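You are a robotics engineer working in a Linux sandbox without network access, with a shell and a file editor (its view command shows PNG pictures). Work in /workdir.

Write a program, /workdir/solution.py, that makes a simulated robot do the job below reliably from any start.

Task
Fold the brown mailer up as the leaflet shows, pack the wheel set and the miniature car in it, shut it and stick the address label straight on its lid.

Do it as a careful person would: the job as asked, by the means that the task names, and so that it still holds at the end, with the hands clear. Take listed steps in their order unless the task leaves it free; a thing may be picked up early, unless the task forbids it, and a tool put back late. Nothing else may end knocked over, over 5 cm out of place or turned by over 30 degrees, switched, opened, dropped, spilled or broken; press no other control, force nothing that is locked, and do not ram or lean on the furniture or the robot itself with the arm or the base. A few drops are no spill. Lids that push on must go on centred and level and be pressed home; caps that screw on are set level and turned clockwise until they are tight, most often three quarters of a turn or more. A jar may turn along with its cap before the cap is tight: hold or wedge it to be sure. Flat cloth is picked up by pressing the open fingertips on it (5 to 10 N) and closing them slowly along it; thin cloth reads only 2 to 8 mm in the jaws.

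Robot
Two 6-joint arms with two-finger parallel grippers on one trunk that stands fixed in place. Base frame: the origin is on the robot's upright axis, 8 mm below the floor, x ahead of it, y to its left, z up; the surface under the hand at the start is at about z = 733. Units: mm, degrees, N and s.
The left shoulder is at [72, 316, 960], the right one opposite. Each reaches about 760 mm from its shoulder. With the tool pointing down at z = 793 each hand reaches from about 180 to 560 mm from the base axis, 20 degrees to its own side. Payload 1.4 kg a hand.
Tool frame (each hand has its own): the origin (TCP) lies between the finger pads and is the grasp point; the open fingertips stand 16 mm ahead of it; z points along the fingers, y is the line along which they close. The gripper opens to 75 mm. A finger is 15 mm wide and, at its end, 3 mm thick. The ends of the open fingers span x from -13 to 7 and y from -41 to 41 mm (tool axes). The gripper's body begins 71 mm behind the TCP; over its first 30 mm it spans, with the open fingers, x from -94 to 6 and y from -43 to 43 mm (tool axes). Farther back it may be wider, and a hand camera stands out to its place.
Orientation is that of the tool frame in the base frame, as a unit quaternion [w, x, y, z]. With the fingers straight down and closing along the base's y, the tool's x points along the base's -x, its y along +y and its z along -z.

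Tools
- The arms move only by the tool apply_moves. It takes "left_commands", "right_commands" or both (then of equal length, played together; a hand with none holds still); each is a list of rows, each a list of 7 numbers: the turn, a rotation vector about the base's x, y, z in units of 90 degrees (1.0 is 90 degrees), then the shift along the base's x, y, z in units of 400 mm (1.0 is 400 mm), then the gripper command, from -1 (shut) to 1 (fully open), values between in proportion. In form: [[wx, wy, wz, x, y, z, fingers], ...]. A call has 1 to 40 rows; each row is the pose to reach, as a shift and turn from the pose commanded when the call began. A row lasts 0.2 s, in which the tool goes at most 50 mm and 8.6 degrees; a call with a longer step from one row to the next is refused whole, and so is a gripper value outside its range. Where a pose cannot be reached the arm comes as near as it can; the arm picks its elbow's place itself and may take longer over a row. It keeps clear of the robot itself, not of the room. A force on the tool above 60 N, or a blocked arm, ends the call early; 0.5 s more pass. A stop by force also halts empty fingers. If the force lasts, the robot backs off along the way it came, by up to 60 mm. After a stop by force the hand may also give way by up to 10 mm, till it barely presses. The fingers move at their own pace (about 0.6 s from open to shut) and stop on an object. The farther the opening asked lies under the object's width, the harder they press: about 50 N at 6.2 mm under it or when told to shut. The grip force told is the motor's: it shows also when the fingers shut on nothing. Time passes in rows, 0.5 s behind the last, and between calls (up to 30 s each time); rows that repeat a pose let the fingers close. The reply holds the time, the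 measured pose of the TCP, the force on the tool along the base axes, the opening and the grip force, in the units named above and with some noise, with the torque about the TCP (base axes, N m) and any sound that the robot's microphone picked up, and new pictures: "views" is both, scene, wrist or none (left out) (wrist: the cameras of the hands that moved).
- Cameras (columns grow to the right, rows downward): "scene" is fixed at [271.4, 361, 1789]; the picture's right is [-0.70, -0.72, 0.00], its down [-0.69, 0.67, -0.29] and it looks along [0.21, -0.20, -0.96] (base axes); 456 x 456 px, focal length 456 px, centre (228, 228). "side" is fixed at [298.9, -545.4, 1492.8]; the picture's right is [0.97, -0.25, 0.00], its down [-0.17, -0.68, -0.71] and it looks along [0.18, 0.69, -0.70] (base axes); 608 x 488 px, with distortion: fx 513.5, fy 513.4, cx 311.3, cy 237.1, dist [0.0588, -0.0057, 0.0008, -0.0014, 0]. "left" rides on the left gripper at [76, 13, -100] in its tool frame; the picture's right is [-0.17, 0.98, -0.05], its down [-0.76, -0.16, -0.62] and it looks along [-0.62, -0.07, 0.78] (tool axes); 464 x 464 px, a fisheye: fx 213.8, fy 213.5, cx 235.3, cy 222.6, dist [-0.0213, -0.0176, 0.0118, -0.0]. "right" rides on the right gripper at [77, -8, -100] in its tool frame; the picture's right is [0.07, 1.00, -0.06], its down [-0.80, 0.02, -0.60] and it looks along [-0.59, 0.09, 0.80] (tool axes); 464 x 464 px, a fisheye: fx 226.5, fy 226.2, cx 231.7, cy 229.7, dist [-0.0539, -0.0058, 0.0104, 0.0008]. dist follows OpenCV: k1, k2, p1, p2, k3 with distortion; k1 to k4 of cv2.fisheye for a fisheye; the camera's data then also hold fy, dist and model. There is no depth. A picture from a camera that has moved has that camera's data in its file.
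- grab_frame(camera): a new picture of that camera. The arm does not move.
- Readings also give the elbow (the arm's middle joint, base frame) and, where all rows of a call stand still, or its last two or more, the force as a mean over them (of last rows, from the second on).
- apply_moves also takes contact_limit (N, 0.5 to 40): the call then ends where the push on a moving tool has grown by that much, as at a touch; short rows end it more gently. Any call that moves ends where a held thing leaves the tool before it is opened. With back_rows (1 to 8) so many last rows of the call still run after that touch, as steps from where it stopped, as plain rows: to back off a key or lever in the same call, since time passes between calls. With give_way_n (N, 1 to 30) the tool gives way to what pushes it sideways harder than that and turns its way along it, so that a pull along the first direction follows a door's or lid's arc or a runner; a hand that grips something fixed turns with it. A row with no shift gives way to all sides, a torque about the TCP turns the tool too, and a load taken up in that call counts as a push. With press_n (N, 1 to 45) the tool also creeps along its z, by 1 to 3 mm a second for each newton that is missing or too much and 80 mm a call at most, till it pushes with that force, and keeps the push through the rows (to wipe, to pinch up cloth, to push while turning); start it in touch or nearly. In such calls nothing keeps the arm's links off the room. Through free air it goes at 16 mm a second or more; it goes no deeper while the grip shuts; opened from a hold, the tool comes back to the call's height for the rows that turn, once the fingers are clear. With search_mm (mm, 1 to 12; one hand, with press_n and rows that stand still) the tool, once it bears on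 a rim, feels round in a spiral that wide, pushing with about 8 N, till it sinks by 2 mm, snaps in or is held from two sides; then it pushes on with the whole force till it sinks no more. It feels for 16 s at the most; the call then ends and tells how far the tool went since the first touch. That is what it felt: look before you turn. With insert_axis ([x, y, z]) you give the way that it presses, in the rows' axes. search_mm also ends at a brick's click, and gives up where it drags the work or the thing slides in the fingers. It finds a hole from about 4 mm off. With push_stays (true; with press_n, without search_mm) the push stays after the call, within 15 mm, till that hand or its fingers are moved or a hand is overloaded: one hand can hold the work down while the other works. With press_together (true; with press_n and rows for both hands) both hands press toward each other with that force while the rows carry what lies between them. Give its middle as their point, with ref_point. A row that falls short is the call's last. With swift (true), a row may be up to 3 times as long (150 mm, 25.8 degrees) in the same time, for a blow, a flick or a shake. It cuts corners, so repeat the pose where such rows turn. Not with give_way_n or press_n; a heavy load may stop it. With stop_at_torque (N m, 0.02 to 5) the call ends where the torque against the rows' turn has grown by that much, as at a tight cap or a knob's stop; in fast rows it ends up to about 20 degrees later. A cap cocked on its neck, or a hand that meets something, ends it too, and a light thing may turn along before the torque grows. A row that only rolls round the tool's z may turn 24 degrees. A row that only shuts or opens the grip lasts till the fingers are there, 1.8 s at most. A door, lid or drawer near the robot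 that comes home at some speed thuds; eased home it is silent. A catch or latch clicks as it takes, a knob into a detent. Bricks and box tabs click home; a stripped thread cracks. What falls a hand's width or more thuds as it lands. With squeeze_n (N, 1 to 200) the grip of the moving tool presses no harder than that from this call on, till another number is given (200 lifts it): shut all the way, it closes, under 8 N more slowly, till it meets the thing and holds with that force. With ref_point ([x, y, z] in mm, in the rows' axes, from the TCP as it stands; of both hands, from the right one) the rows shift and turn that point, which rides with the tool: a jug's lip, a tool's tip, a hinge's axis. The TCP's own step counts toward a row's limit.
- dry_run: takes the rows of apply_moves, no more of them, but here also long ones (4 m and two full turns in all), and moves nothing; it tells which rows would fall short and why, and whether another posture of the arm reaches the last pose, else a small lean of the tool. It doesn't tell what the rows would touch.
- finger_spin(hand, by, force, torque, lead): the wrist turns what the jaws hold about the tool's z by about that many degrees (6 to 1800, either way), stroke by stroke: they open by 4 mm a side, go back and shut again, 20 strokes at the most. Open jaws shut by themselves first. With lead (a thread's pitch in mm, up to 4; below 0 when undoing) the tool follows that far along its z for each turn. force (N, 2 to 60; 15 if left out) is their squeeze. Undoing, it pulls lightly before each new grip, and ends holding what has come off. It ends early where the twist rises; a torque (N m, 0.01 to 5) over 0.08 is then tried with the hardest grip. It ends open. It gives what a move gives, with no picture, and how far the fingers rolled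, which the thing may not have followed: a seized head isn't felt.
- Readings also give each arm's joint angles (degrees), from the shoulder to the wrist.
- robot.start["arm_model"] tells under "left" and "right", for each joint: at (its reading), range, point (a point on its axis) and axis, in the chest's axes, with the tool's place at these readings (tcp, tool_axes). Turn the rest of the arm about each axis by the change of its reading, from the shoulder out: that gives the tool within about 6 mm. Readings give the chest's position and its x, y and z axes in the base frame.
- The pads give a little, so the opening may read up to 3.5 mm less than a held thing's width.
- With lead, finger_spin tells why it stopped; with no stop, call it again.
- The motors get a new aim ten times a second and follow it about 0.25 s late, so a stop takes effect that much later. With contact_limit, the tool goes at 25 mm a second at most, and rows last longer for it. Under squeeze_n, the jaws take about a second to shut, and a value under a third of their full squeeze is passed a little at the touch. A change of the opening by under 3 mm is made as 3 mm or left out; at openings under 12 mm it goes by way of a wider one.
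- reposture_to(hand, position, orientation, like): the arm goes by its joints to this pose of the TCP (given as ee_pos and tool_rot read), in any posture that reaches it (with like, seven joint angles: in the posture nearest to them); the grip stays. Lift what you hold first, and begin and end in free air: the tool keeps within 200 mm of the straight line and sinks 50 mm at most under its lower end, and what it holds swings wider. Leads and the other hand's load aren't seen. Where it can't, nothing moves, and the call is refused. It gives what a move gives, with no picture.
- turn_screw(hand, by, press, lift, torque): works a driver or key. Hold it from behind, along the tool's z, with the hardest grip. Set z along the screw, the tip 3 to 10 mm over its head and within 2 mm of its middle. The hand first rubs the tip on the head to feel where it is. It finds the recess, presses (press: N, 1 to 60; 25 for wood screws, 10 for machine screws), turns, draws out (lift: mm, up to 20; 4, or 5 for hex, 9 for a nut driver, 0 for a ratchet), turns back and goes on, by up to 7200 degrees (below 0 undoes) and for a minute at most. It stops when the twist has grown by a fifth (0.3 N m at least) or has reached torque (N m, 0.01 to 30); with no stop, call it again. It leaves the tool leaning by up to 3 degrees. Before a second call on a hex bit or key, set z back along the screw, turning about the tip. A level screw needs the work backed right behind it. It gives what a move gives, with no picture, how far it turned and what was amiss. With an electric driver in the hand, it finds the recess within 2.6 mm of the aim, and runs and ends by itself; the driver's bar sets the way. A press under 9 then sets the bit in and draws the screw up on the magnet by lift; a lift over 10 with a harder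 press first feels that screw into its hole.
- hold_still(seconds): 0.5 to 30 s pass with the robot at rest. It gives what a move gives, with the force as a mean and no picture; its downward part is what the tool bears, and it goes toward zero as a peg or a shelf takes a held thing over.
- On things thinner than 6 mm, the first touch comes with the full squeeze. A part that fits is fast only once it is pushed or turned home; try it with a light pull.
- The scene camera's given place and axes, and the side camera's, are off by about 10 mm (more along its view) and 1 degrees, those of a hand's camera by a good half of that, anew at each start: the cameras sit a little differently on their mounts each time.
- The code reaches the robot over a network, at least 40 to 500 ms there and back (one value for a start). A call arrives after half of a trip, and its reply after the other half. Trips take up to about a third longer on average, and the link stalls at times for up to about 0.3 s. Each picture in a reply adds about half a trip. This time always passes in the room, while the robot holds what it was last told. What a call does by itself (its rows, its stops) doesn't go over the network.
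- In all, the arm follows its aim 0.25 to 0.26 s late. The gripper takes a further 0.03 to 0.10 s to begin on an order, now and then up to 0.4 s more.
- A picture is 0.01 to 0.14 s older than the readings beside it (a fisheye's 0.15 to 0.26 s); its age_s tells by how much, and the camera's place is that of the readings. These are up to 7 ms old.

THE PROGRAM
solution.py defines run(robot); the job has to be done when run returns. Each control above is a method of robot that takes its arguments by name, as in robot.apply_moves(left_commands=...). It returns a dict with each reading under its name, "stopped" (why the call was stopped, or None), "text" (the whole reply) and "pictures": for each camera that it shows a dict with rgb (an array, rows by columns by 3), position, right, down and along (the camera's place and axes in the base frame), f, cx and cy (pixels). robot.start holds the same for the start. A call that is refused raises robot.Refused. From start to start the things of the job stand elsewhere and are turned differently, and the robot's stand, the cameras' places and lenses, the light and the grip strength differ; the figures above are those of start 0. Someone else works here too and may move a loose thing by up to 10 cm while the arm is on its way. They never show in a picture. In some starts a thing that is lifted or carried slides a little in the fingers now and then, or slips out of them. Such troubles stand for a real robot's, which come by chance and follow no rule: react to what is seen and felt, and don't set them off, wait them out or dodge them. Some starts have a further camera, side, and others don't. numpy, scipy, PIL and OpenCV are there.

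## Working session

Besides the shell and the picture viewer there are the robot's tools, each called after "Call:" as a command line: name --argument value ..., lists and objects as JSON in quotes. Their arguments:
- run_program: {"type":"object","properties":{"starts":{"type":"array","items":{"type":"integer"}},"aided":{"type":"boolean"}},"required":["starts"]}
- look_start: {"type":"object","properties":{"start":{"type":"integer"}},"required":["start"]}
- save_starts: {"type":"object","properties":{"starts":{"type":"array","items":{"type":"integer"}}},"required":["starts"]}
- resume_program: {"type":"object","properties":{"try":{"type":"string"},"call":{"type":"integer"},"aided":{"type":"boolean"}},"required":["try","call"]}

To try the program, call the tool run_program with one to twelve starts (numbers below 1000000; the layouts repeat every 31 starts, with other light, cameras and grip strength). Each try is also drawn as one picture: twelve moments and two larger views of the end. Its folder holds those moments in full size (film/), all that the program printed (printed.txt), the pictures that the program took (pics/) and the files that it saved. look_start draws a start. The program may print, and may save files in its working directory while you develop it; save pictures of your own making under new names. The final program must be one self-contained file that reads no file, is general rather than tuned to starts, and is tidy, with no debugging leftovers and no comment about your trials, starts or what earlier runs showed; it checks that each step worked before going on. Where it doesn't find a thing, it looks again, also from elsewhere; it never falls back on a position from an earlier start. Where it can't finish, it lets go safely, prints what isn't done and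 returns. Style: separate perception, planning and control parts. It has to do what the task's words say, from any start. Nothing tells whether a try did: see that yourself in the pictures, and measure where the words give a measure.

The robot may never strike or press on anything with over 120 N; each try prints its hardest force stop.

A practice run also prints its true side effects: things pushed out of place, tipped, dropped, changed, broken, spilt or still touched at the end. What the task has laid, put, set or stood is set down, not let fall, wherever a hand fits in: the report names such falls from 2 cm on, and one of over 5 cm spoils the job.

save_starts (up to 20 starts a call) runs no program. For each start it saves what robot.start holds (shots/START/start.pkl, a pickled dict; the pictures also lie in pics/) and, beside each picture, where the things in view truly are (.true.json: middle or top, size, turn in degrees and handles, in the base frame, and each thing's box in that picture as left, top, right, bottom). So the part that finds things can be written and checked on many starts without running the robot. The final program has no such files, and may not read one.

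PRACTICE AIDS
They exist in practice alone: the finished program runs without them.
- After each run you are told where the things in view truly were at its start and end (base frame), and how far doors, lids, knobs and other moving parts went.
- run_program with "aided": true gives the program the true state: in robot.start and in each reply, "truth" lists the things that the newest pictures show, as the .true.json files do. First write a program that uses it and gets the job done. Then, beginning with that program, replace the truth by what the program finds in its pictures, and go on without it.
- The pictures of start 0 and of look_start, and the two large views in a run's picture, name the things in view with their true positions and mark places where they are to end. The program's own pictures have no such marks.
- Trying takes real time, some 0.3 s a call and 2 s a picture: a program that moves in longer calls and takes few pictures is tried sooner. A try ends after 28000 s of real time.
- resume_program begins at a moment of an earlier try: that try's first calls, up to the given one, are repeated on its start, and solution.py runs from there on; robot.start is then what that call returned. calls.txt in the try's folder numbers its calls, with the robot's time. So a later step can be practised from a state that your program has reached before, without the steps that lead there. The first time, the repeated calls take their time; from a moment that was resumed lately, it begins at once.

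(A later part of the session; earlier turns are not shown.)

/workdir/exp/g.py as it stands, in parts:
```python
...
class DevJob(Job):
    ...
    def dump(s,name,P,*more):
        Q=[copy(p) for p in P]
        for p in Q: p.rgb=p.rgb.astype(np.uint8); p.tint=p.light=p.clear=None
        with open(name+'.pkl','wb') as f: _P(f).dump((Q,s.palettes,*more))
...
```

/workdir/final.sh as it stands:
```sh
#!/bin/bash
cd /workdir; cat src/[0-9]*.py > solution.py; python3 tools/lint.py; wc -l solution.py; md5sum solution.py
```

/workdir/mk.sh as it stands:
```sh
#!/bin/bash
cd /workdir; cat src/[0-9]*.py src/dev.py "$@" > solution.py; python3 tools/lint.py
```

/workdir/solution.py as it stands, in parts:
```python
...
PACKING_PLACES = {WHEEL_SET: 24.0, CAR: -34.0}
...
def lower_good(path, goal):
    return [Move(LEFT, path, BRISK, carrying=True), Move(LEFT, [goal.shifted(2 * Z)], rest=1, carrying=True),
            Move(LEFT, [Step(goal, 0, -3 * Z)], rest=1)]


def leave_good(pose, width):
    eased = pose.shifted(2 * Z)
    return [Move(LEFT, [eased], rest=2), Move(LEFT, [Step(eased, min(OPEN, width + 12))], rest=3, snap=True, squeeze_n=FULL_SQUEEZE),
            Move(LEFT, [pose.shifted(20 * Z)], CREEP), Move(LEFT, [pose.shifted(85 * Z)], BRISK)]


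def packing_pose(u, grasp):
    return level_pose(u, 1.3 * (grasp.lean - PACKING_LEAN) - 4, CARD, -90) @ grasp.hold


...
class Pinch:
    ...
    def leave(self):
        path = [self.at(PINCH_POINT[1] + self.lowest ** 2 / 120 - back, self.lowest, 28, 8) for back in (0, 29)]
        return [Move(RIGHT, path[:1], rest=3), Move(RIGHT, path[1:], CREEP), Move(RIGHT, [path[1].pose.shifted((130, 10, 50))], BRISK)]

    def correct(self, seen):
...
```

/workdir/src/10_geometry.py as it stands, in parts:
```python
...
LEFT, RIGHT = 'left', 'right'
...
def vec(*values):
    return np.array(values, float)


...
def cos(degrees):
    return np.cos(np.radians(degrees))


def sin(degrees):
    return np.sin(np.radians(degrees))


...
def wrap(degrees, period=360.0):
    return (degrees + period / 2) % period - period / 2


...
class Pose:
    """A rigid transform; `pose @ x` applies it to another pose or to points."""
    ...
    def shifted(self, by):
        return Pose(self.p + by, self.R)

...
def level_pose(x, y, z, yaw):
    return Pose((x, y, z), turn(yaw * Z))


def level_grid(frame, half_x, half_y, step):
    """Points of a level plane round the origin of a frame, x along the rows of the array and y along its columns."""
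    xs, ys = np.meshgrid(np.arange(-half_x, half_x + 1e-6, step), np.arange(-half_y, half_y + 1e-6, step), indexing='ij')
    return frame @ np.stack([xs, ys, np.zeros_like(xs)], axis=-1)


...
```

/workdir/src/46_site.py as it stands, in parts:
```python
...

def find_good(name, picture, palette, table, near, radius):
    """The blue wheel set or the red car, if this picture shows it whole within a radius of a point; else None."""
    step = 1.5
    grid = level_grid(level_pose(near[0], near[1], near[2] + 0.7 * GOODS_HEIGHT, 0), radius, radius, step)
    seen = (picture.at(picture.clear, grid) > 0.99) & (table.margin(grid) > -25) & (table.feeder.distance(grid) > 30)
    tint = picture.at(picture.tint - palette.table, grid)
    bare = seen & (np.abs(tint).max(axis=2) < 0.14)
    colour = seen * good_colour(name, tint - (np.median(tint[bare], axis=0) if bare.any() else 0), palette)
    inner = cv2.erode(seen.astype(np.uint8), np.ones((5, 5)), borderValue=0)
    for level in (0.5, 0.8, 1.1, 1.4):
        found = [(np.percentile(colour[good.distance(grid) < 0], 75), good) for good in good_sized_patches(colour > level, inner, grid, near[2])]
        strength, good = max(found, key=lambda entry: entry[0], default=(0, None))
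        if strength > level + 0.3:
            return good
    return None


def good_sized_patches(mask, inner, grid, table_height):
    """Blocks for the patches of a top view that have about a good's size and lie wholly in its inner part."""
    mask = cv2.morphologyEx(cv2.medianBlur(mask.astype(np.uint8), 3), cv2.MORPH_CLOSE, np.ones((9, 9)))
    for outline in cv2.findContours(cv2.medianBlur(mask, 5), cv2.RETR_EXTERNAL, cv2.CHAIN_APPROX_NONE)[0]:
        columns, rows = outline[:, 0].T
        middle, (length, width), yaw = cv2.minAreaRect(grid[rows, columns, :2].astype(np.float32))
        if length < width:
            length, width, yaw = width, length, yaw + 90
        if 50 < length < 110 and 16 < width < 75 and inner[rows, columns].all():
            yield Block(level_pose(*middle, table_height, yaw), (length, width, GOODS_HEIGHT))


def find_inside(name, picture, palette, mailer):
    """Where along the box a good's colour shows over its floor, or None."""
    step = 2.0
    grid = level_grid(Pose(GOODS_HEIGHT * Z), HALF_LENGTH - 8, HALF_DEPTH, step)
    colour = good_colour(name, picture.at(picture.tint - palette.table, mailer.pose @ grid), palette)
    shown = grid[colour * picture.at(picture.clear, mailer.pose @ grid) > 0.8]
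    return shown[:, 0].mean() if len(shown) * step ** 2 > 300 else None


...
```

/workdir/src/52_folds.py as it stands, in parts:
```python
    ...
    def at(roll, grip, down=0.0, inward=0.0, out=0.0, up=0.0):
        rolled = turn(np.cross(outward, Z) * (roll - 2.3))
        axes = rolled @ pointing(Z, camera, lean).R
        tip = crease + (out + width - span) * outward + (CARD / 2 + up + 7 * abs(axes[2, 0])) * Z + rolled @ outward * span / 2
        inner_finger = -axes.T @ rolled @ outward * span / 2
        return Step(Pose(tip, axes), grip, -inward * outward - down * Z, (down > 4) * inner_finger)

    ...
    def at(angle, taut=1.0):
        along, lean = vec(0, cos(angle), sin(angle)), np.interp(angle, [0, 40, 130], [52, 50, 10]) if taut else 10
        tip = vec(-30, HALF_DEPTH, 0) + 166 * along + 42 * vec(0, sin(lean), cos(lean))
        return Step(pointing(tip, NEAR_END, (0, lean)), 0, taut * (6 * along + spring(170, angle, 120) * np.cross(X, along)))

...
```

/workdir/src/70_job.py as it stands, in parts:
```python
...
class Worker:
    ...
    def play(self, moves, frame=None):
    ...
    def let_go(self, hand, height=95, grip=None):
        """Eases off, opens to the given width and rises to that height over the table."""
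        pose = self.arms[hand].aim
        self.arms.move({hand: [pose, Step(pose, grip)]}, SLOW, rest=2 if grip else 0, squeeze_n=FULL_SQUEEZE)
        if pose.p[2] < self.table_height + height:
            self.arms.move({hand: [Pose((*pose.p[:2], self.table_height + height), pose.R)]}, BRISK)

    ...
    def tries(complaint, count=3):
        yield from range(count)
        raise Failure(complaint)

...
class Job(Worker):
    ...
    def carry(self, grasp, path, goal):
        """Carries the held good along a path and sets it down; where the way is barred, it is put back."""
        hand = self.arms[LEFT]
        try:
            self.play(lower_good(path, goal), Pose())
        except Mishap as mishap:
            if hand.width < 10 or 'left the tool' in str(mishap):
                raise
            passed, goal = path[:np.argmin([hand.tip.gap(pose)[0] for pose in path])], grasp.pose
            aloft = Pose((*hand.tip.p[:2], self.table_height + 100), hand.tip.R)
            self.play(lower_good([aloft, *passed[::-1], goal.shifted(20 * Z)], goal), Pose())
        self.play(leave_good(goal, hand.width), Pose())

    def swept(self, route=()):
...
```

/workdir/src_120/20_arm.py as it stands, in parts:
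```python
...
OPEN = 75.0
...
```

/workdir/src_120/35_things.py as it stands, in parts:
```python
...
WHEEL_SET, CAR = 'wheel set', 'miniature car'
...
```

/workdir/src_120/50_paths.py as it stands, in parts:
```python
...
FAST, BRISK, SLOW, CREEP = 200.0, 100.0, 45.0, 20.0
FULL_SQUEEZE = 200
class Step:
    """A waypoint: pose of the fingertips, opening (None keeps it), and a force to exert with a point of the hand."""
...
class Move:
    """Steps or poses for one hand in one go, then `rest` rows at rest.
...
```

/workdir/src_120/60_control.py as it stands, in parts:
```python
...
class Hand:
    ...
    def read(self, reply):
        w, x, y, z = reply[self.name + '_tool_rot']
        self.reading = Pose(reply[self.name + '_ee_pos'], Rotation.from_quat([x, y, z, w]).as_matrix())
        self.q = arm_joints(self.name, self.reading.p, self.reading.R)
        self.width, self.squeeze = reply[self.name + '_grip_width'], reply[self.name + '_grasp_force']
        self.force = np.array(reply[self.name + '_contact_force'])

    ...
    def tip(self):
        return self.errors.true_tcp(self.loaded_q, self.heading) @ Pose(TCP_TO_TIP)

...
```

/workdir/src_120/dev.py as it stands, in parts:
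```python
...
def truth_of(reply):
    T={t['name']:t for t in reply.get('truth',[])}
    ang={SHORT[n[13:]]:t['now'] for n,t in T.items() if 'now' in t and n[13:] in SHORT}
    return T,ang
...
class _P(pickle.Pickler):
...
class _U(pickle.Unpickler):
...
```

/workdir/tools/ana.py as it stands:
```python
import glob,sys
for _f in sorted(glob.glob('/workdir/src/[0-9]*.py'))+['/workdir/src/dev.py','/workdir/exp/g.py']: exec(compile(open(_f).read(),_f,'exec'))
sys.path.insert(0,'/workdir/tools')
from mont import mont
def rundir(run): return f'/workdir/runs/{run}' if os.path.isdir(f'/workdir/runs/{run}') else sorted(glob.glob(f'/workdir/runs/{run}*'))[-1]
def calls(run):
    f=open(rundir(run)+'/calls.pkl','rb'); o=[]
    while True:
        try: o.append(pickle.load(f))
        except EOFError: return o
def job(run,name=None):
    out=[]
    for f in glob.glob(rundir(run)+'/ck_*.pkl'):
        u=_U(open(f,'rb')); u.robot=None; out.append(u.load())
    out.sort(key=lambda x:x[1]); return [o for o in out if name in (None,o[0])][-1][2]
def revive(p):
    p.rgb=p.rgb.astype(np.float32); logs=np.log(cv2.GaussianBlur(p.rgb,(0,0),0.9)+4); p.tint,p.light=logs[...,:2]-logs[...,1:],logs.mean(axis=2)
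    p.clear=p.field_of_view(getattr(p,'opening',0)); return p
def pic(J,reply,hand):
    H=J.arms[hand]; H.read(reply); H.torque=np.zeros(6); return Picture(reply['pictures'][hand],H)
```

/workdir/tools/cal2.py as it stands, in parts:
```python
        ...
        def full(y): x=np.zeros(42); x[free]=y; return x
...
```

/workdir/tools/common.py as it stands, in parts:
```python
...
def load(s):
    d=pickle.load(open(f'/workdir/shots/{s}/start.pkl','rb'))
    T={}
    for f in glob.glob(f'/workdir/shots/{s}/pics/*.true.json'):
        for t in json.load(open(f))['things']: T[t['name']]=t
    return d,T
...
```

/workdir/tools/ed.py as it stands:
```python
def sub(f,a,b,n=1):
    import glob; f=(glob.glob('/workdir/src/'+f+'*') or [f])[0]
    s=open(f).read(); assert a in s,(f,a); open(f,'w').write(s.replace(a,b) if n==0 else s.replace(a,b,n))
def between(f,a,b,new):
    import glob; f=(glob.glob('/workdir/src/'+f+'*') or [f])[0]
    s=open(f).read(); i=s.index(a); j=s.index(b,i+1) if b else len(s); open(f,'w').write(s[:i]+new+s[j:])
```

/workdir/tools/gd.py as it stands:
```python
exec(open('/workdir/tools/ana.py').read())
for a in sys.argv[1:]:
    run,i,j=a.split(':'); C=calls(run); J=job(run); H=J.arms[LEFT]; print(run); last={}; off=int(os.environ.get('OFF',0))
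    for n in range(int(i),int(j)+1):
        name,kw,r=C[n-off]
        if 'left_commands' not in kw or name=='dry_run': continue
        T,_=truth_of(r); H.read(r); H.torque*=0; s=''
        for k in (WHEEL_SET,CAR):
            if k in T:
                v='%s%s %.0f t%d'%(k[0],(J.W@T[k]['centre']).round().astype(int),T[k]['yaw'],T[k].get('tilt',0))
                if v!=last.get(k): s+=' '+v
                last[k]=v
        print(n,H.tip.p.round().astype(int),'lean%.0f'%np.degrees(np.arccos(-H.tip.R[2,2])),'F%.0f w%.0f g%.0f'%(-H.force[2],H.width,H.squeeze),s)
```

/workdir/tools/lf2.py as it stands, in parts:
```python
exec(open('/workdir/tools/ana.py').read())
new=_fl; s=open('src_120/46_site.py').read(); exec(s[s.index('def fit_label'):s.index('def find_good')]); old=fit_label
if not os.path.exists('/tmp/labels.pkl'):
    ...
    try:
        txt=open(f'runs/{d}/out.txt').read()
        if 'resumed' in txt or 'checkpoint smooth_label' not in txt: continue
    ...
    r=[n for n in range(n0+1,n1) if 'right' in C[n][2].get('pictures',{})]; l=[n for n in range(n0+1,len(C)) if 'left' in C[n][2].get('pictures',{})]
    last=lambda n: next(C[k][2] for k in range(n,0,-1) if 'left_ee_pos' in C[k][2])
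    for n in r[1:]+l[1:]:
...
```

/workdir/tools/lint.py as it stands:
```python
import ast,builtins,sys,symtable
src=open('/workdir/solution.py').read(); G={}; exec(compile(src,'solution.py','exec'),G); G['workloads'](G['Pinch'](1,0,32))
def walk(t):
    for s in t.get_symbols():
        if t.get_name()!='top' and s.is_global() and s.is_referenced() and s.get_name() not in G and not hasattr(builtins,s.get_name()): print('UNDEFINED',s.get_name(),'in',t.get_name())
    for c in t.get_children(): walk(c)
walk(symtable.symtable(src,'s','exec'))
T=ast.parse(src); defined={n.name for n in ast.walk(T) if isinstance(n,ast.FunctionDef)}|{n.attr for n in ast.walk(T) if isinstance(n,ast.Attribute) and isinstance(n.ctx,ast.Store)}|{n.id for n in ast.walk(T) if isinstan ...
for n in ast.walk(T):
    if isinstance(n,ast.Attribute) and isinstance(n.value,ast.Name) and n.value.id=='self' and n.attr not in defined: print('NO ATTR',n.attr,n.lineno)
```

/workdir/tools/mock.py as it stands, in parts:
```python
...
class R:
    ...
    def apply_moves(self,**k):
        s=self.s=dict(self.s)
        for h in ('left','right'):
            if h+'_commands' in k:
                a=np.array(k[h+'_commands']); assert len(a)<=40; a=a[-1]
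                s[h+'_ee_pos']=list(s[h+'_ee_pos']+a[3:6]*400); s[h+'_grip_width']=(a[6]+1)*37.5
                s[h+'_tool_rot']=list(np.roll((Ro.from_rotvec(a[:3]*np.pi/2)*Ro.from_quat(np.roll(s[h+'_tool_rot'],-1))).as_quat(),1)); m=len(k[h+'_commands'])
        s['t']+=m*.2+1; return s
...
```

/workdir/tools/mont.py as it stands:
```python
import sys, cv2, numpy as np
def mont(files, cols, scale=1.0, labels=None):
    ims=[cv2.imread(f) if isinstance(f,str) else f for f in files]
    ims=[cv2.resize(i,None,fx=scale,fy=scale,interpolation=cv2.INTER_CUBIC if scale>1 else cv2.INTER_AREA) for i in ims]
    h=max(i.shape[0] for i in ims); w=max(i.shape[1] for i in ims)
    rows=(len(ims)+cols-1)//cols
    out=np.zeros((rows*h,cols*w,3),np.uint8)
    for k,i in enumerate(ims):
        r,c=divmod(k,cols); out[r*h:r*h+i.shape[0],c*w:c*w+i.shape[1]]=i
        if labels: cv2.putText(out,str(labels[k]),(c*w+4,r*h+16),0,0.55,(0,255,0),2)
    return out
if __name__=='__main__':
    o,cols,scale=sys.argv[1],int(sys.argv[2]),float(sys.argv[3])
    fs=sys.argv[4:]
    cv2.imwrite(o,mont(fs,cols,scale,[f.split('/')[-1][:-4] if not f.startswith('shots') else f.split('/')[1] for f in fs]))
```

View /workdir/v/a.png

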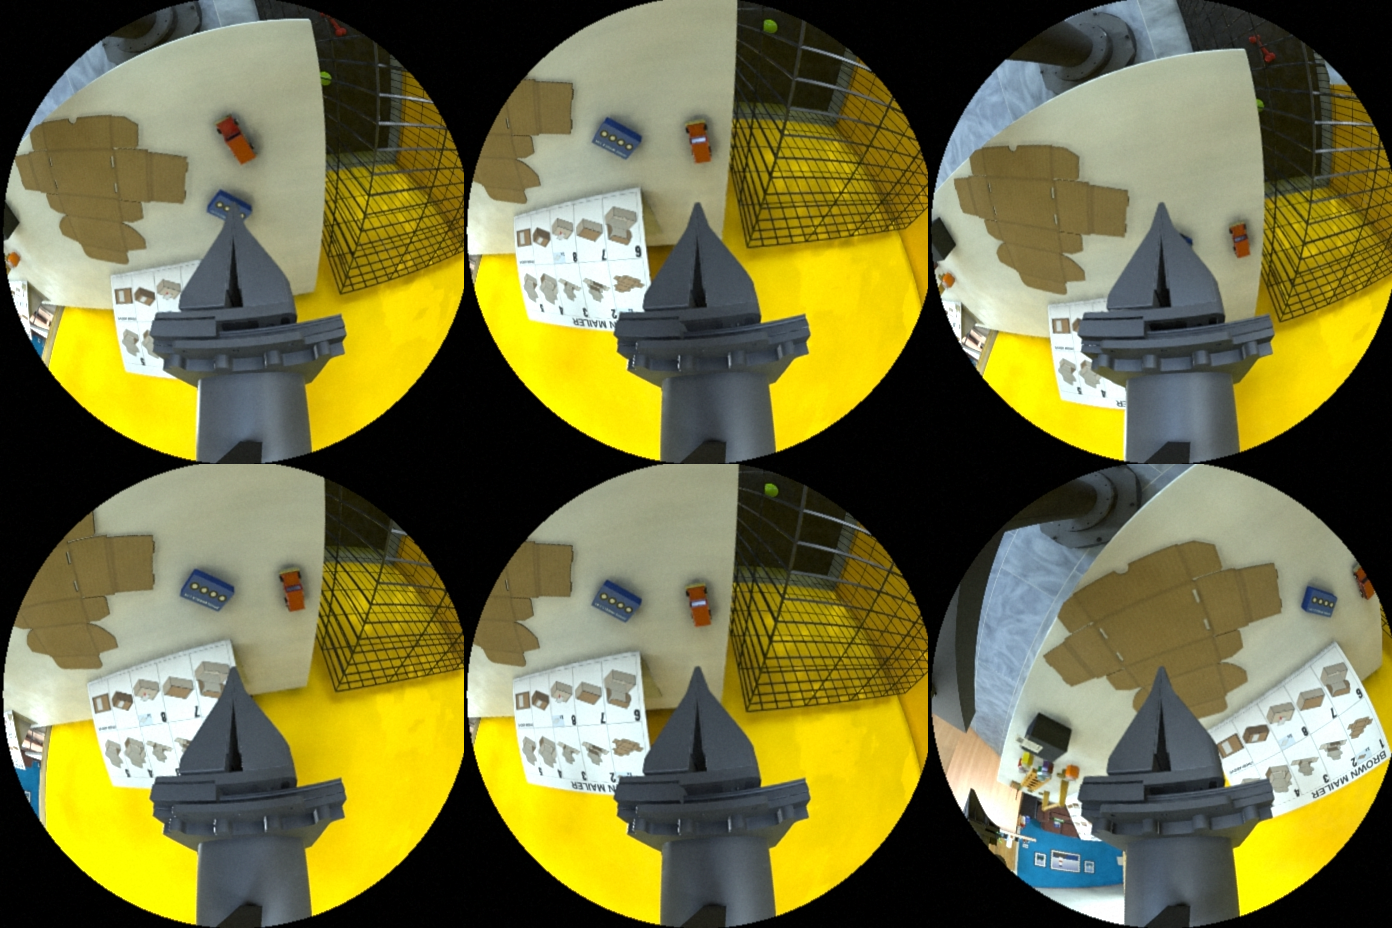

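```bash
cd /workdir && cat > /tmp/t.py <<'E'
exec(open('/workdir/tools/ana.py').read())
C=calls('124_start211'); J=job('124_start211'); ims=[]
_g=good_sized_patches
def good_sized_patches(mask,inner,grid,h):
    m=cv2.medianBlur(cv2.morphologyEx(cv2.medianBlur(mask.astype(np.uint8),3),cv2.MORPH_CLOSE,np.ones((9,9))),5); c=len(m)//2
    ims.append(np.dstack([mask*255,m*255,m*255]).astype(np.uint8)[c-40:c+40,c-40:c+40]); out=list(_g(mask,inner,grid,h)); print([(g.pose.p.round(),g.size.round()) for g in out]); return out
for n in [n for n in range(len(C)) if 'left' in C[n][2].get('pictures',{})][-7:][:4:3]:
    print(n,find_good(CAR,pic(J,C[n][2],LEFT),J.palettes[LEFT],J.table,vec(632,344,J.table_height),250))
cv2.imwrite('v/b.png',mont(ims,4,2))
E
python3 /tmp/t.py; python3 tools/gd.py 124_start216:305:332; cat tools/tgoods.py;  python3 tools/mont.py v/a.png 3 1 runs/124_start216/pics/{358,360,373,374,376,377}_left.png
```

```text
[]
[]
[]
[]
34 None
[]
[]
[]
[]
37 None
124_start216
305 [440 104 758] lean25 F-0 w36 g0  w[576 317 729] -179 t0 m[666 239 731] 176 t0
306 [420 103 810] lean25 F1 w36 g0 
308 [385 135 919] lean32 F0 w0 g45 
309 [426 -38 856] lean16 F0 w0 g44 
310 [400 248 871] lean21 F-0 w0 g45 
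311 [500 314 927] lean17 F0 w0 g45 
312 [574 317 789] lean30 F-1 w75 g0 
313 [575 316 731] lean30 F-1 w75 g0 
314 [575 316 729] lean30 F-2 w46 g16 
315 [572 315 739] lean29 F1 w46 g16  w[572 317 739] -179 t1
316 [440  -3 776] lean30 F-1 w46 g16  w[441  -3 776] -179 t1
317 [441  -4 732] lean30 F-1 w46 g16  w[442  -3 733] -179 t0
318 [440  -4 731] lean30 F-4 w46 g16  w[442  -3 732] -179 t0
319 [441  -4 732] lean30 F-2 w46 g16  w[442  -4 732] -179 t0
320 [441  -4 732] lean30 F-1 w58 g0  w[442  -9 734] -178 t5
321 [439  -3 747] lean29 F1 w58 g0  w[440  -8 746] -178 t1
322 [441  -4 813] lean30 F1 w58 g0  w[442  -9 813] -178 t0
323 [384 138 917] lean32 F-0 w46 g58  w[385 140 917] 172 t31
324 [425 -38 856] lean15 F-0 w46 g58  w[428 -37 856] 97 t23
325 [403 249 871] lean21 F0 w46 g57  w[403 250 870] 176 t21
326 [501 312 926] lean17 F2 w46 g58  w[501 312 925] -176 t13
327 [462 257 914] lean1 F0 w46 g58  w[463 259 914] 176 t29
328 [568 226 919] lean28 F-0 w46 g58  w[569 230 919] 174 t2
329 [ 313   93 1023] lean17 F1 w46 g57  w[ 315   93 1023] 143 t13
330 [ 464   66 1005] lean29 F2 w46 g57  w[ 466   66 1005] 152 t1
331 [ 264  219 1025] lean13 F-1 w46 g57  w[ 265  219 1025] 160 t17
332 [ 333  -55 1013] lean25 F1 w46 g57  w[ 336  -55 1013] 130 t5
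exec(open('/workdir/tools/ana.py').read())
import json
tb=Table(level_pose(0,2000,0,0),2000,Block(level_pose(0,0,0,0),(1,1,1))); E={n:[] for n in PACKING_PLACES}; miss=[]; ims=[]
def test(tag,p,pal,T,z):
    for n in PACKING_PLACES:
        if n not in T: continue
        c=np.array(T[n]['centre'],float); ring=c+np.array([(55*cos(a),55*sin(a),0) for a in range(0,360,30)])
        if p.at(p.clear,ring).min()<1 or np.linalg.norm(p.pose.p-c)>520: continue
        g=find_good(n,p,pal,tb,vec(c[0],c[1],z),200)
        if g is None or abs(wrap(g.pose.yaw-T[n]['yaw'],180))>10: miss.append(tag+n[0]); ims.append(p.at(p.rgb,level_grid(level_pose(*c,0),70,70,1.2))[...,::-1].astype(np.uint8))
        else: E[n].append([*(g.size[:2]-sorted(T[n]['size'][:2])[::-1]),wrap(g.pose.yaw-T[n]['yaw'],180)])
if not os.path.exists('v/goods.pkl'):
    D=[]
    for s in range(40):
        st=pickle.load(open(f'shots/{s}/start.pkl','rb')); T={}
        for f in glob.glob(f'shots/{s}/pics/*.true.json'):
            j=json.load(open(f)); T.update({t['name']:t for t in (j if isinstance(j,list) else j.get('things',j.get('truth')))})
        z=T['brown mailer']['centre'][2]; b=Mailer(level_pose(*T['brown mailer']['centre'],T['brown mailer']['yaw']))
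        P={h:Picture(st['pictures'][h],Hand(h,st)) for h in HANDS}; pr=Palette(P[RIGHT],search_blank(P[RIGHT],z))
        for h in HANDS:
            pal=copy(pr)
            if h==LEFT: c=np.array(T[WHEEL_SET]['centre'])*.5+.5*np.array(T[CAR]['centre']); g=level_grid(level_pose(*c,0),60,60,4); pal.table=np.median(P[h].at(P[h].tint,g)[P[h].at(P[h].light,g)>np.median(P[h].at(P[h].light,g))],axis=0); pal.card=pal.table+pr.card-pr.table
            D.append((f'{s}{h[0]}',P[h],pal,T,z))
    with open('v/goods.pkl','wb') as f: _P(f).dump(D)
for d in _U(open('v/goods.pkl','rb')).load(): test(*d)
C=calls('071'); J=job('071')
for i in (309,311): test('071',pic(J,C[i-178][2],LEFT),J.palettes[LEFT],truth_of(C[i-178][2])[0],721)
for n in E: print(n,len(E[n]),np.mean(E[n],axis=0),np.std(E[n],axis=0),np.abs(E[n]).max(axis=0))
print(miss)
if ims: cv2.imwrite('v/a.png',mont(ims,10,1,miss))
```

View /workdir/v/b.png

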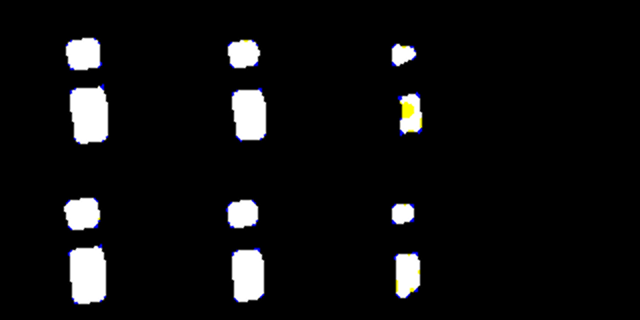

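View /workdir/v/a.png

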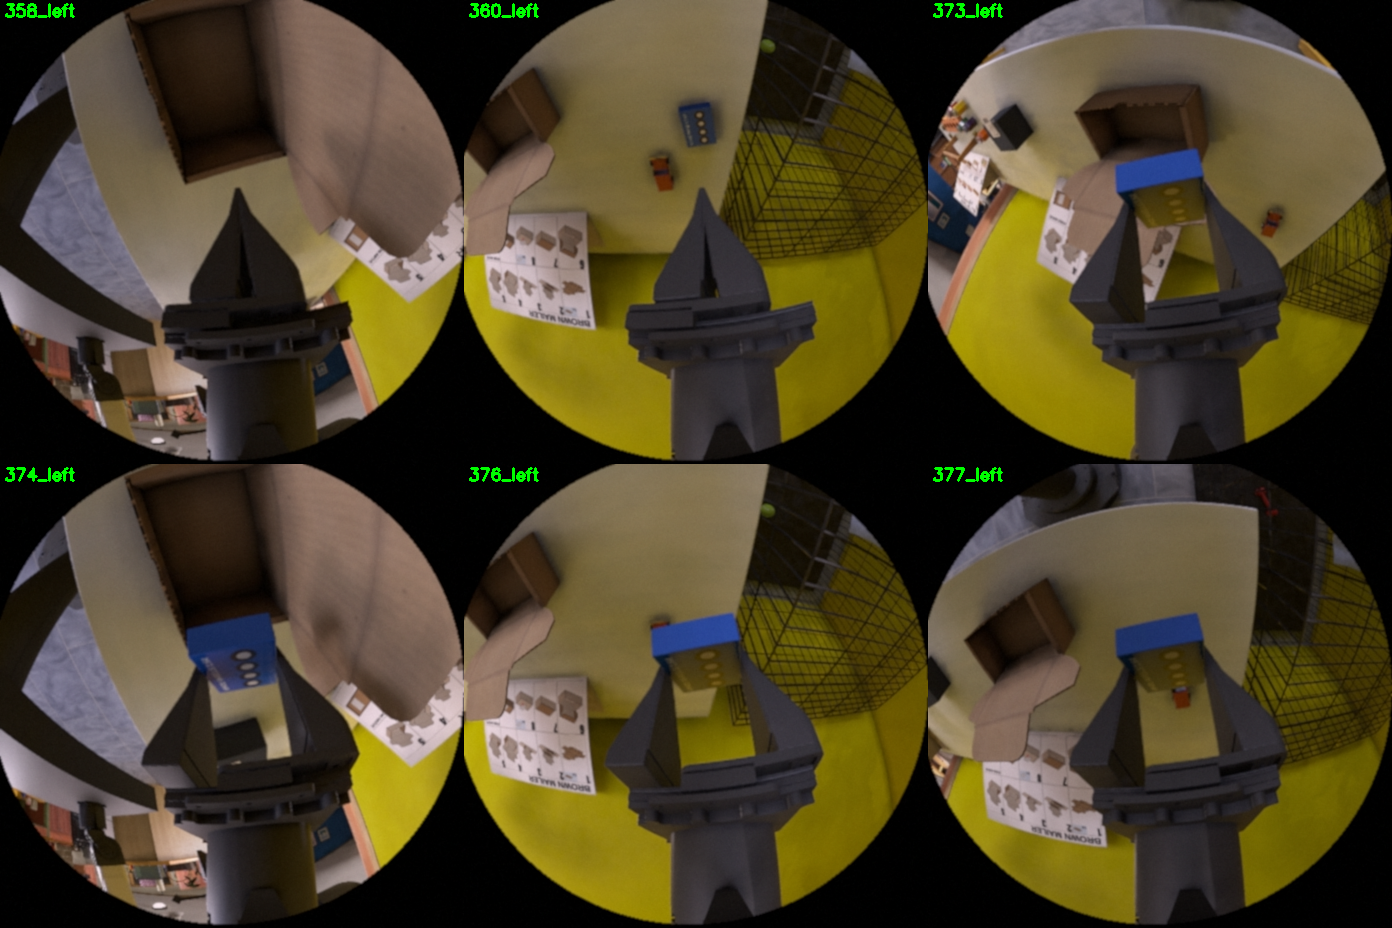

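```bash
cd /workdir && cat > exp/c1.py <<'E'

def load_job(robot,run,name):
    for f in glob.glob('/workdir/runs/%s/ck_*.pkl'%run):
        u=_U(open(f,'rb')); u.robot=robot; n,_,J=u.load()
        if n==name: return J
@harness
def run(robot):
    J=load_job(robot,'124_start216','roll_right_wall'); H=J.arms[LEFT]
    def go(tag,d=(0,0,0),w=58,n=3,rest=2,rot=(0,0,0),**k):
        r=robot.apply_moves(left_commands=[[*(vec(*rot)/90*min(i/n,1)),*(vec(*d)/400*min(i/n,1)),2*w/75-1] for i in range(1,n+rest+1)],**k); H.read(r); H.torque*=0
        t=truth_of(r)[0].get(WHEEL_SET); print(tag,H.tip.p.round(),'F',H.force.round(),'w%.1f g%.0f'%(H.width,H.squeeze),t and ((J.W@t['centre']).round(),t['yaw'],t.get('tilt'),t['size']))
    go('open',views='wrist',squeeze_n=200)
    go('up',(0,0,30),n=7,views='wrist')
    go('close',w=0,rest=4,squeeze_n=10)
    go('down',(0,0,-31),w=0,n=5)
    go('open',w=66,squeeze_n=200)
    go('up',(0,0,30),w=66,n=7)
    go('down',(0,0,-45),w=66,n=7)
    go('up',(0,0,45),w=66,n=7)
    go('down',(0,0,-30),w=66,n=7)
    go('along',(-25,0,0),w=66,n=6)
    go('up',(10,0,30),w=66,n=7,views='wrist')
E
./mk.sh exp/g.py exp/c1.py
```

```text
(no output)
```

Call:
resume_program --try "124_start216" --call 319 --aided true

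```text
start 216: the program ran to its end; ended at 934 s after 11 calls; force stops 0; side effects: the hand isn't clear of swap wheels; picture: runs/125_start216/film.png
truly, at the start (base frame, mm): brown mailer middle [456.0, -43.0, 724.0], turned 44.0 degrees; wheel set middle [486.0, 219.0, 731.0], turned -127.0 degrees; brown mailer inside top [453.0, -40.0, 725.0], turned 44.0 degrees; miniature car middle [733.0, 166.0, 733.0], turned -135.0 degrees; address label middle [346.0, -408.0, 797.0], turned -92.0 degrees; brown mailer left inner wall middle [319.0, -173.0, 724.0], turned to 0.0 degrees (shut 90.0, open 0.0); brown mailer left wall top middle [344.0, -150.0, 724.0], turned to 0.0 degrees (shut 90.0, open 0.0); brown mailer left outer wall middle [369.0, -126.0, 724.0], turned to -0.0 degrees (shut 90.0, open 0.0); brown mailer left front ear middle [435.0, -178.0, 724.0], turned to -0.0 degrees (shut 90.0, open 0.0); brown mailer left back ear middle [319.0, -57.0, 724.0], turned to 0.0 degrees (shut 90.0, open 0.0); brown mailer front wall middle [514.0, -104.0, 724.0], turned to 0.0 degrees (shut 90.0, open 0.0); label feeder middle [389.0, -409.0, 760.0], turned -92.0 degrees; brown mailer back wall middle [397.0, 19.0, 724.0], turned to -0.0 degrees (shut 90.0, open 0.0); brown mailer left lid wing middle [267.0, 10.0, 724.0], turned to 0.0 degrees (shut 90.0, open 0.0); brown mailer lid middle [339.0, 79.0, 724.0], turned to -0.0 degrees (shut 90.0, open 0.0); brown mailer right front ear middle [592.0, -29.0, 724.0], turned to -0.0 degrees (shut 90.0, open 0.0)
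truly, at the end (base frame, mm): brown mailer middle [423.0, 13.0, 724.0], turned -90.0 degrees; wheel set middle [421.0, -14.0, 734.0], turned 179.0 degrees; brown mailer inside top [427.0, 13.0, 725.0], turned -90.0 degrees; miniature car middle [659.0, 232.0, 733.0], turned 176.0 degrees; address label middle [346.0, -408.0, 797.0], turned -92.0 degrees; brown mailer front wall middle [369.0, 14.0, 755.0], turned to 89.4 degrees (shut 90.0, open 0.0); brown mailer right inner wall middle [423.0, -68.0, 756.0], turned to 89.2 degrees (shut 90.0, open 0.0); brown mailer right front ear middle [392.0, -72.0, 754.0], turned to 89.6 degrees (shut 90.0, open 0.0); brown mailer right wall top middle [423.0, -72.0, 787.0], turned to 90.1 degrees (shut 90.0, open 0.0); brown mailer right outer wall middle [423.0, -75.0, 755.0], turned to 89.6 degrees (shut 90.0, open 0.0); brown mailer back wall middle [477.0, 13.0, 755.0], turned to 89.5 degrees (shut 90.0, open 0.0); brown mailer right back ear middle [453.0, -72.0, 754.0], turned to 89.5 degrees (shut 90.0, open 0.0); brown mailer lid middle [478.0, 13.0, 839.0], turned to -0.7 degrees (shut 90.0, open 0.0); brown mailer left inner wall middle [424.0, 95.0, 756.0], turned to 91.0 degrees (shut 90.0, open 0.0); brown mailer left front ear middle [393.0, 99.0, 754.0], turned to 89.5 degrees (shut 90.0, open 0.0); brown mailer left wall top middle [424.0, 98.0, 787.0], turned to 88.3 degrees (shut 90.0, open 0.0)
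truly, parts that move: brown mailer left inner wall turns from 90 (shut) to 0 (open) degrees: 0 at the start, -0.3 to 135.3 on the way, 91 at the end; brown mailer left wall top turns from 90 (shut) to 0 (open) degrees: 0 at the start, 0 to 90.6 on the way, 88.3 at the end; brown mailer left outer wall turns from 90 (shut) to 0 (open) degrees: -0 at the start, -0.1 to 90.6 on the way, 89.6 at the end; brown mailer left front ear turns from 90 (shut) to 0 (open) degrees: -0 at the start, -74.4 to 172 on the way, 89.5 at the end; brown mailer left back ear turns from 90 (shut) to 0 (open) degrees: 0 at the start, -56.9 to 167.2 on the way, 89.5 at the end; brown mailer front wall turns from 90 (shut) to 0 (open) degrees: 0 at the start, 0 to 159.9 on the way, 89.4 at the end; brown mailer back wall turns from 90 (shut) to 0 (open) degrees: -0 at the start, -0 to 154.5 on the way, 89.5 at the end; brown mailer left lid wing turns from 90 (shut) to 0 (open) degrees: 0 at the start, 0 to 0 on the way, 0 at the end
```

```bash
cd /workdir; d=$(ls -d runs/* | tail -1); cat $d/out.txt | sed 's/array//; s/  */ /g' | cut -c1-200; ls $d/pics | grep png
```

```text
open [441. -4. 732.] F [ 1. -1. 2.] w58.1 g0 (([442., -9., 734.]), -178.0, 5, [71.0, 47.0, 18.0])
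up [437. -2. 754.] F [ 0. -1. -1.] w58.1 g0 (([439., -6., 754.]), -178.0, 1, [71.0, 47.0, 18.0])
close [439. -3. 757.] F [ 0. -0. 0.] w46.6 g9 (([440., -2., 757.]), -178.0, 1, [71.0, 47.0, 18.0])
down [441. -4. 733.] F [-0. -0. 0.] w46.6 g8 (([442., -4., 733.]), -178.0, 0, [71.0, 47.0, 18.0])
open [440. -4. 733.] F [0. 0. 1.] w65.7 g0 (([441., -13., 732.]), -178.0, 0, [71.0, 47.0, 18.0])
up [437. -1. 754.] F [-0. -0. -1.] w65.7 g0 (([438., -10., 754.]), -178.0, 0, [71.0, 47.0, 18.0])
down [444. -7. 728.] F [-2. 0. 2.] w65.7 g0 (([444., -15., 732.]), -177.0, 0, [71.0, 47.0, 18.0])
up [438. -2. 756.] F [-0. -0. -1.] w65.7 g0 (([442., -11., 732.]), 179.0, 0, [71.0, 47.0, 18.0])
down [440. -4. 734.] F [-0. 0. 0.] w65.7 g0 (([442., -11., 732.]), 179.0, 0, [71.0, 47.0, 18.0])
along [417. -3. 730.] F [ 1. -1. -1.] w65.7 g0 (([430., -9., 732.]), 179.0, 0, [71.0, 47.0, 18.0])
up [422. -3. 754.] F [ 1. 0. -0.] w65.7 g0 (([430., -9., 732.]), 179.0, 0, [71.0, 47.0, 18.0])
371_left.png
372_left.png
381_left.png
```

```bash
cd /workdir && python3 - <<'E'
exec(open('tools/ed.py').read())
between('54_',"def leave_good","def packing_pose",'''def leave_good(pose, width):
    """The open fingers slide down along the good, in case it clings to one; above it they shut, to show that they are empty."""
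    eased, above = pose.shifted(2 * Z), pose.shifted(40 * Z)
    return [Move(LEFT, [eased], rest=2), Move(LEFT, [Step(eased, min(OPEN, width + 12))], rest=3, snap=True, squeeze_n=FULL_SQUEEZE),
            Move(LEFT, [Step(pose.shifted(-3 * Z), push=-4 * Z)], rest=2), Move(LEFT, [pose, pose.shifted(20 * Z)], CREEP),
            Move(LEFT, [above], rest=1), Move(LEFT, [Step(above, 0)], rest=5, snap=True, squeeze_n=20)]


''')
sub('70_',"""        self.play(leave_good(goal, hand.width), Pose())
""","""        for _ in self.tries('a good clings to the fingers', 4):
            self.play(leave_good(goal, hand.width), Pose())
            if hand.width < 10:
                return self.let_go(LEFT)
            self.play(lower_good([goal.shifted(20 * Z)], goal), Pose())
""")
sub('46_',"cv2.MORPH_CLOSE, np.ones((9, 9)))","cv2.MORPH_CLOSE, cv2.getStructuringElement(cv2.MORPH_ELLIPSE, (25, 25)))")
sub('46_','''and lie wholly in its inner part."""''','''and lie wholly in its inner part; glints are bridged."""''')
E
cat > tools/tg2.py <<'E'
exec(open('/workdir/tools/ana.py').read())
s=open('src_120/46_site.py').read(); G=dict(globals()); exec(s[s.index('def find_good'):s.index('def find_inside')],G); old=G['find_good']
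if not os.path.exists('/tmp/goods2.pkl'):
  with open('/tmp/goods2.pkl','wb') as f:
   for d in sorted(glob.glob('runs/1[012][0-9]_*')):
    d=d[5:]
    try:
        txt=open(f'runs/{d}/out.txt').read()
        if 'resumed' in txt or 'checkpoint survey' not in txt: continue
        C=calls(d); J=job(d)
    except Exception as e: continue
    for n,(k,kw,r) in enumerate(C):
        if not n or 'left_ee_pos' not in r or 'left' not in r.get('pictures',{}): continue
        T,a=truth_of(r); p=pic(J,r,LEFT); H=J.arms[LEFT]
        for name in PACKING_PLACES:
            if name not in T or T[name].get('tilt',0)>10: continue
            c=J.W@T[name]['centre']; ring=c+np.array([(55*cos(a),55*sin(a),0) for a in range(0,360,30)])
            if 'brown mailer' in T and np.linalg.norm(c-J.W@T['brown mailer']['centre'])<100 or c[2]>J.table_height+20: continue
            if p.at(p.clear,ring).min()<1 or np.linalg.norm((H.tip.p-c)[:2])>125: continue
            p2=copy(p); p2.rgb=p.rgb.astype(np.uint8); p2.tint=p2.light=p2.clear=None
            _P(f).dump(('%s#%d'%(d[9:],n),name,p2,J.palettes[LEFT],J.table,vec(*c[:2],J.table_height),T[name]))
f=open('/tmp/goods2.pkl','rb'); E={}; ims=[]; lab=[]
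while True:
    try: tag,name,p,pal,tb,c,t=_U(f).load()
    except EOFError: break
    revive(p)
    for k,F in (('old',old),('new',find_good)):
        g=F(name,p,pal,tb,c,150); e=np.r_[(g.pose.p-c)[:2],wrap(g.pose.yaw-t['yaw'],180),g.size[:2]-sorted(t['size'][:2])[::-1]] if g else np.full(5,99.)
        E.setdefault((name,k),[]).append(e)
    if np.abs(e[:3]).max()>9: ims.append(p.at(p.rgb,level_grid(level_pose(*(c+13*Z),0),70,70,1.0))[...,::-1].astype(np.uint8)); lab.append(tag); print(tag,e,E[name,'old'][-1])
for k,v in E.items(): v=np.array(v); ok=np.abs(v[:,:3]).max(1)<=9; print(k,len(v),'bad',(~ok).sum(),v[ok].mean(0),v[ok].std(0))
if ims: cv2.imwrite('v/a.png',mont(ims,9,1,lab))
E
time python3 tools/tg2.py | tail -40
```

```text
('wheel set', 'old') 232 bad 0 [-1.4 -0.9 -0.2  8.3  4.8] [1.7 1.2 1.2 4.1 3. ]
('wheel set', 'new') 232 bad 0 [-1.4 -0.9 -0.2  8.3  4.8] [1.7 1.2 1.2 4.1 3. ]
('miniature car', 'old') 291 bad 2 [ 0.4 -0.3 -0.1 -2.2 -3.2] [2.4 1.7 1.6 3.2 1.6]
('miniature car', 'new') 291 bad 0 [ 0.4 -0.3 -0.1 -2.2 -3.2] [2.4 1.7 1.6 3.2 1.6]
real	1m2.775s
user	0m54.355s
sys	0m2.778s
```

```bash
cd /workdir && python3 - <<'E'
exec(open('tools/ed.py').read())
sub('54_',"""        return [Move(RIGHT, path[:1], rest=3), Move(RIGHT, path[1:], CREEP), Move(RIGHT, [path[1].pose.shifted((130, 10, 50))], BRISK)]""",
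"""        return [Move(RIGHT, path[:1], rest=3), Move(RIGHT, path[1:], CREEP),
                Move(RIGHT, [Step(path[1].pose.shifted((130, 10, 50)), 0)], BRISK, rest=2)]""")
E
./mk.sh exp/g.py
```

```text
(no output)
```

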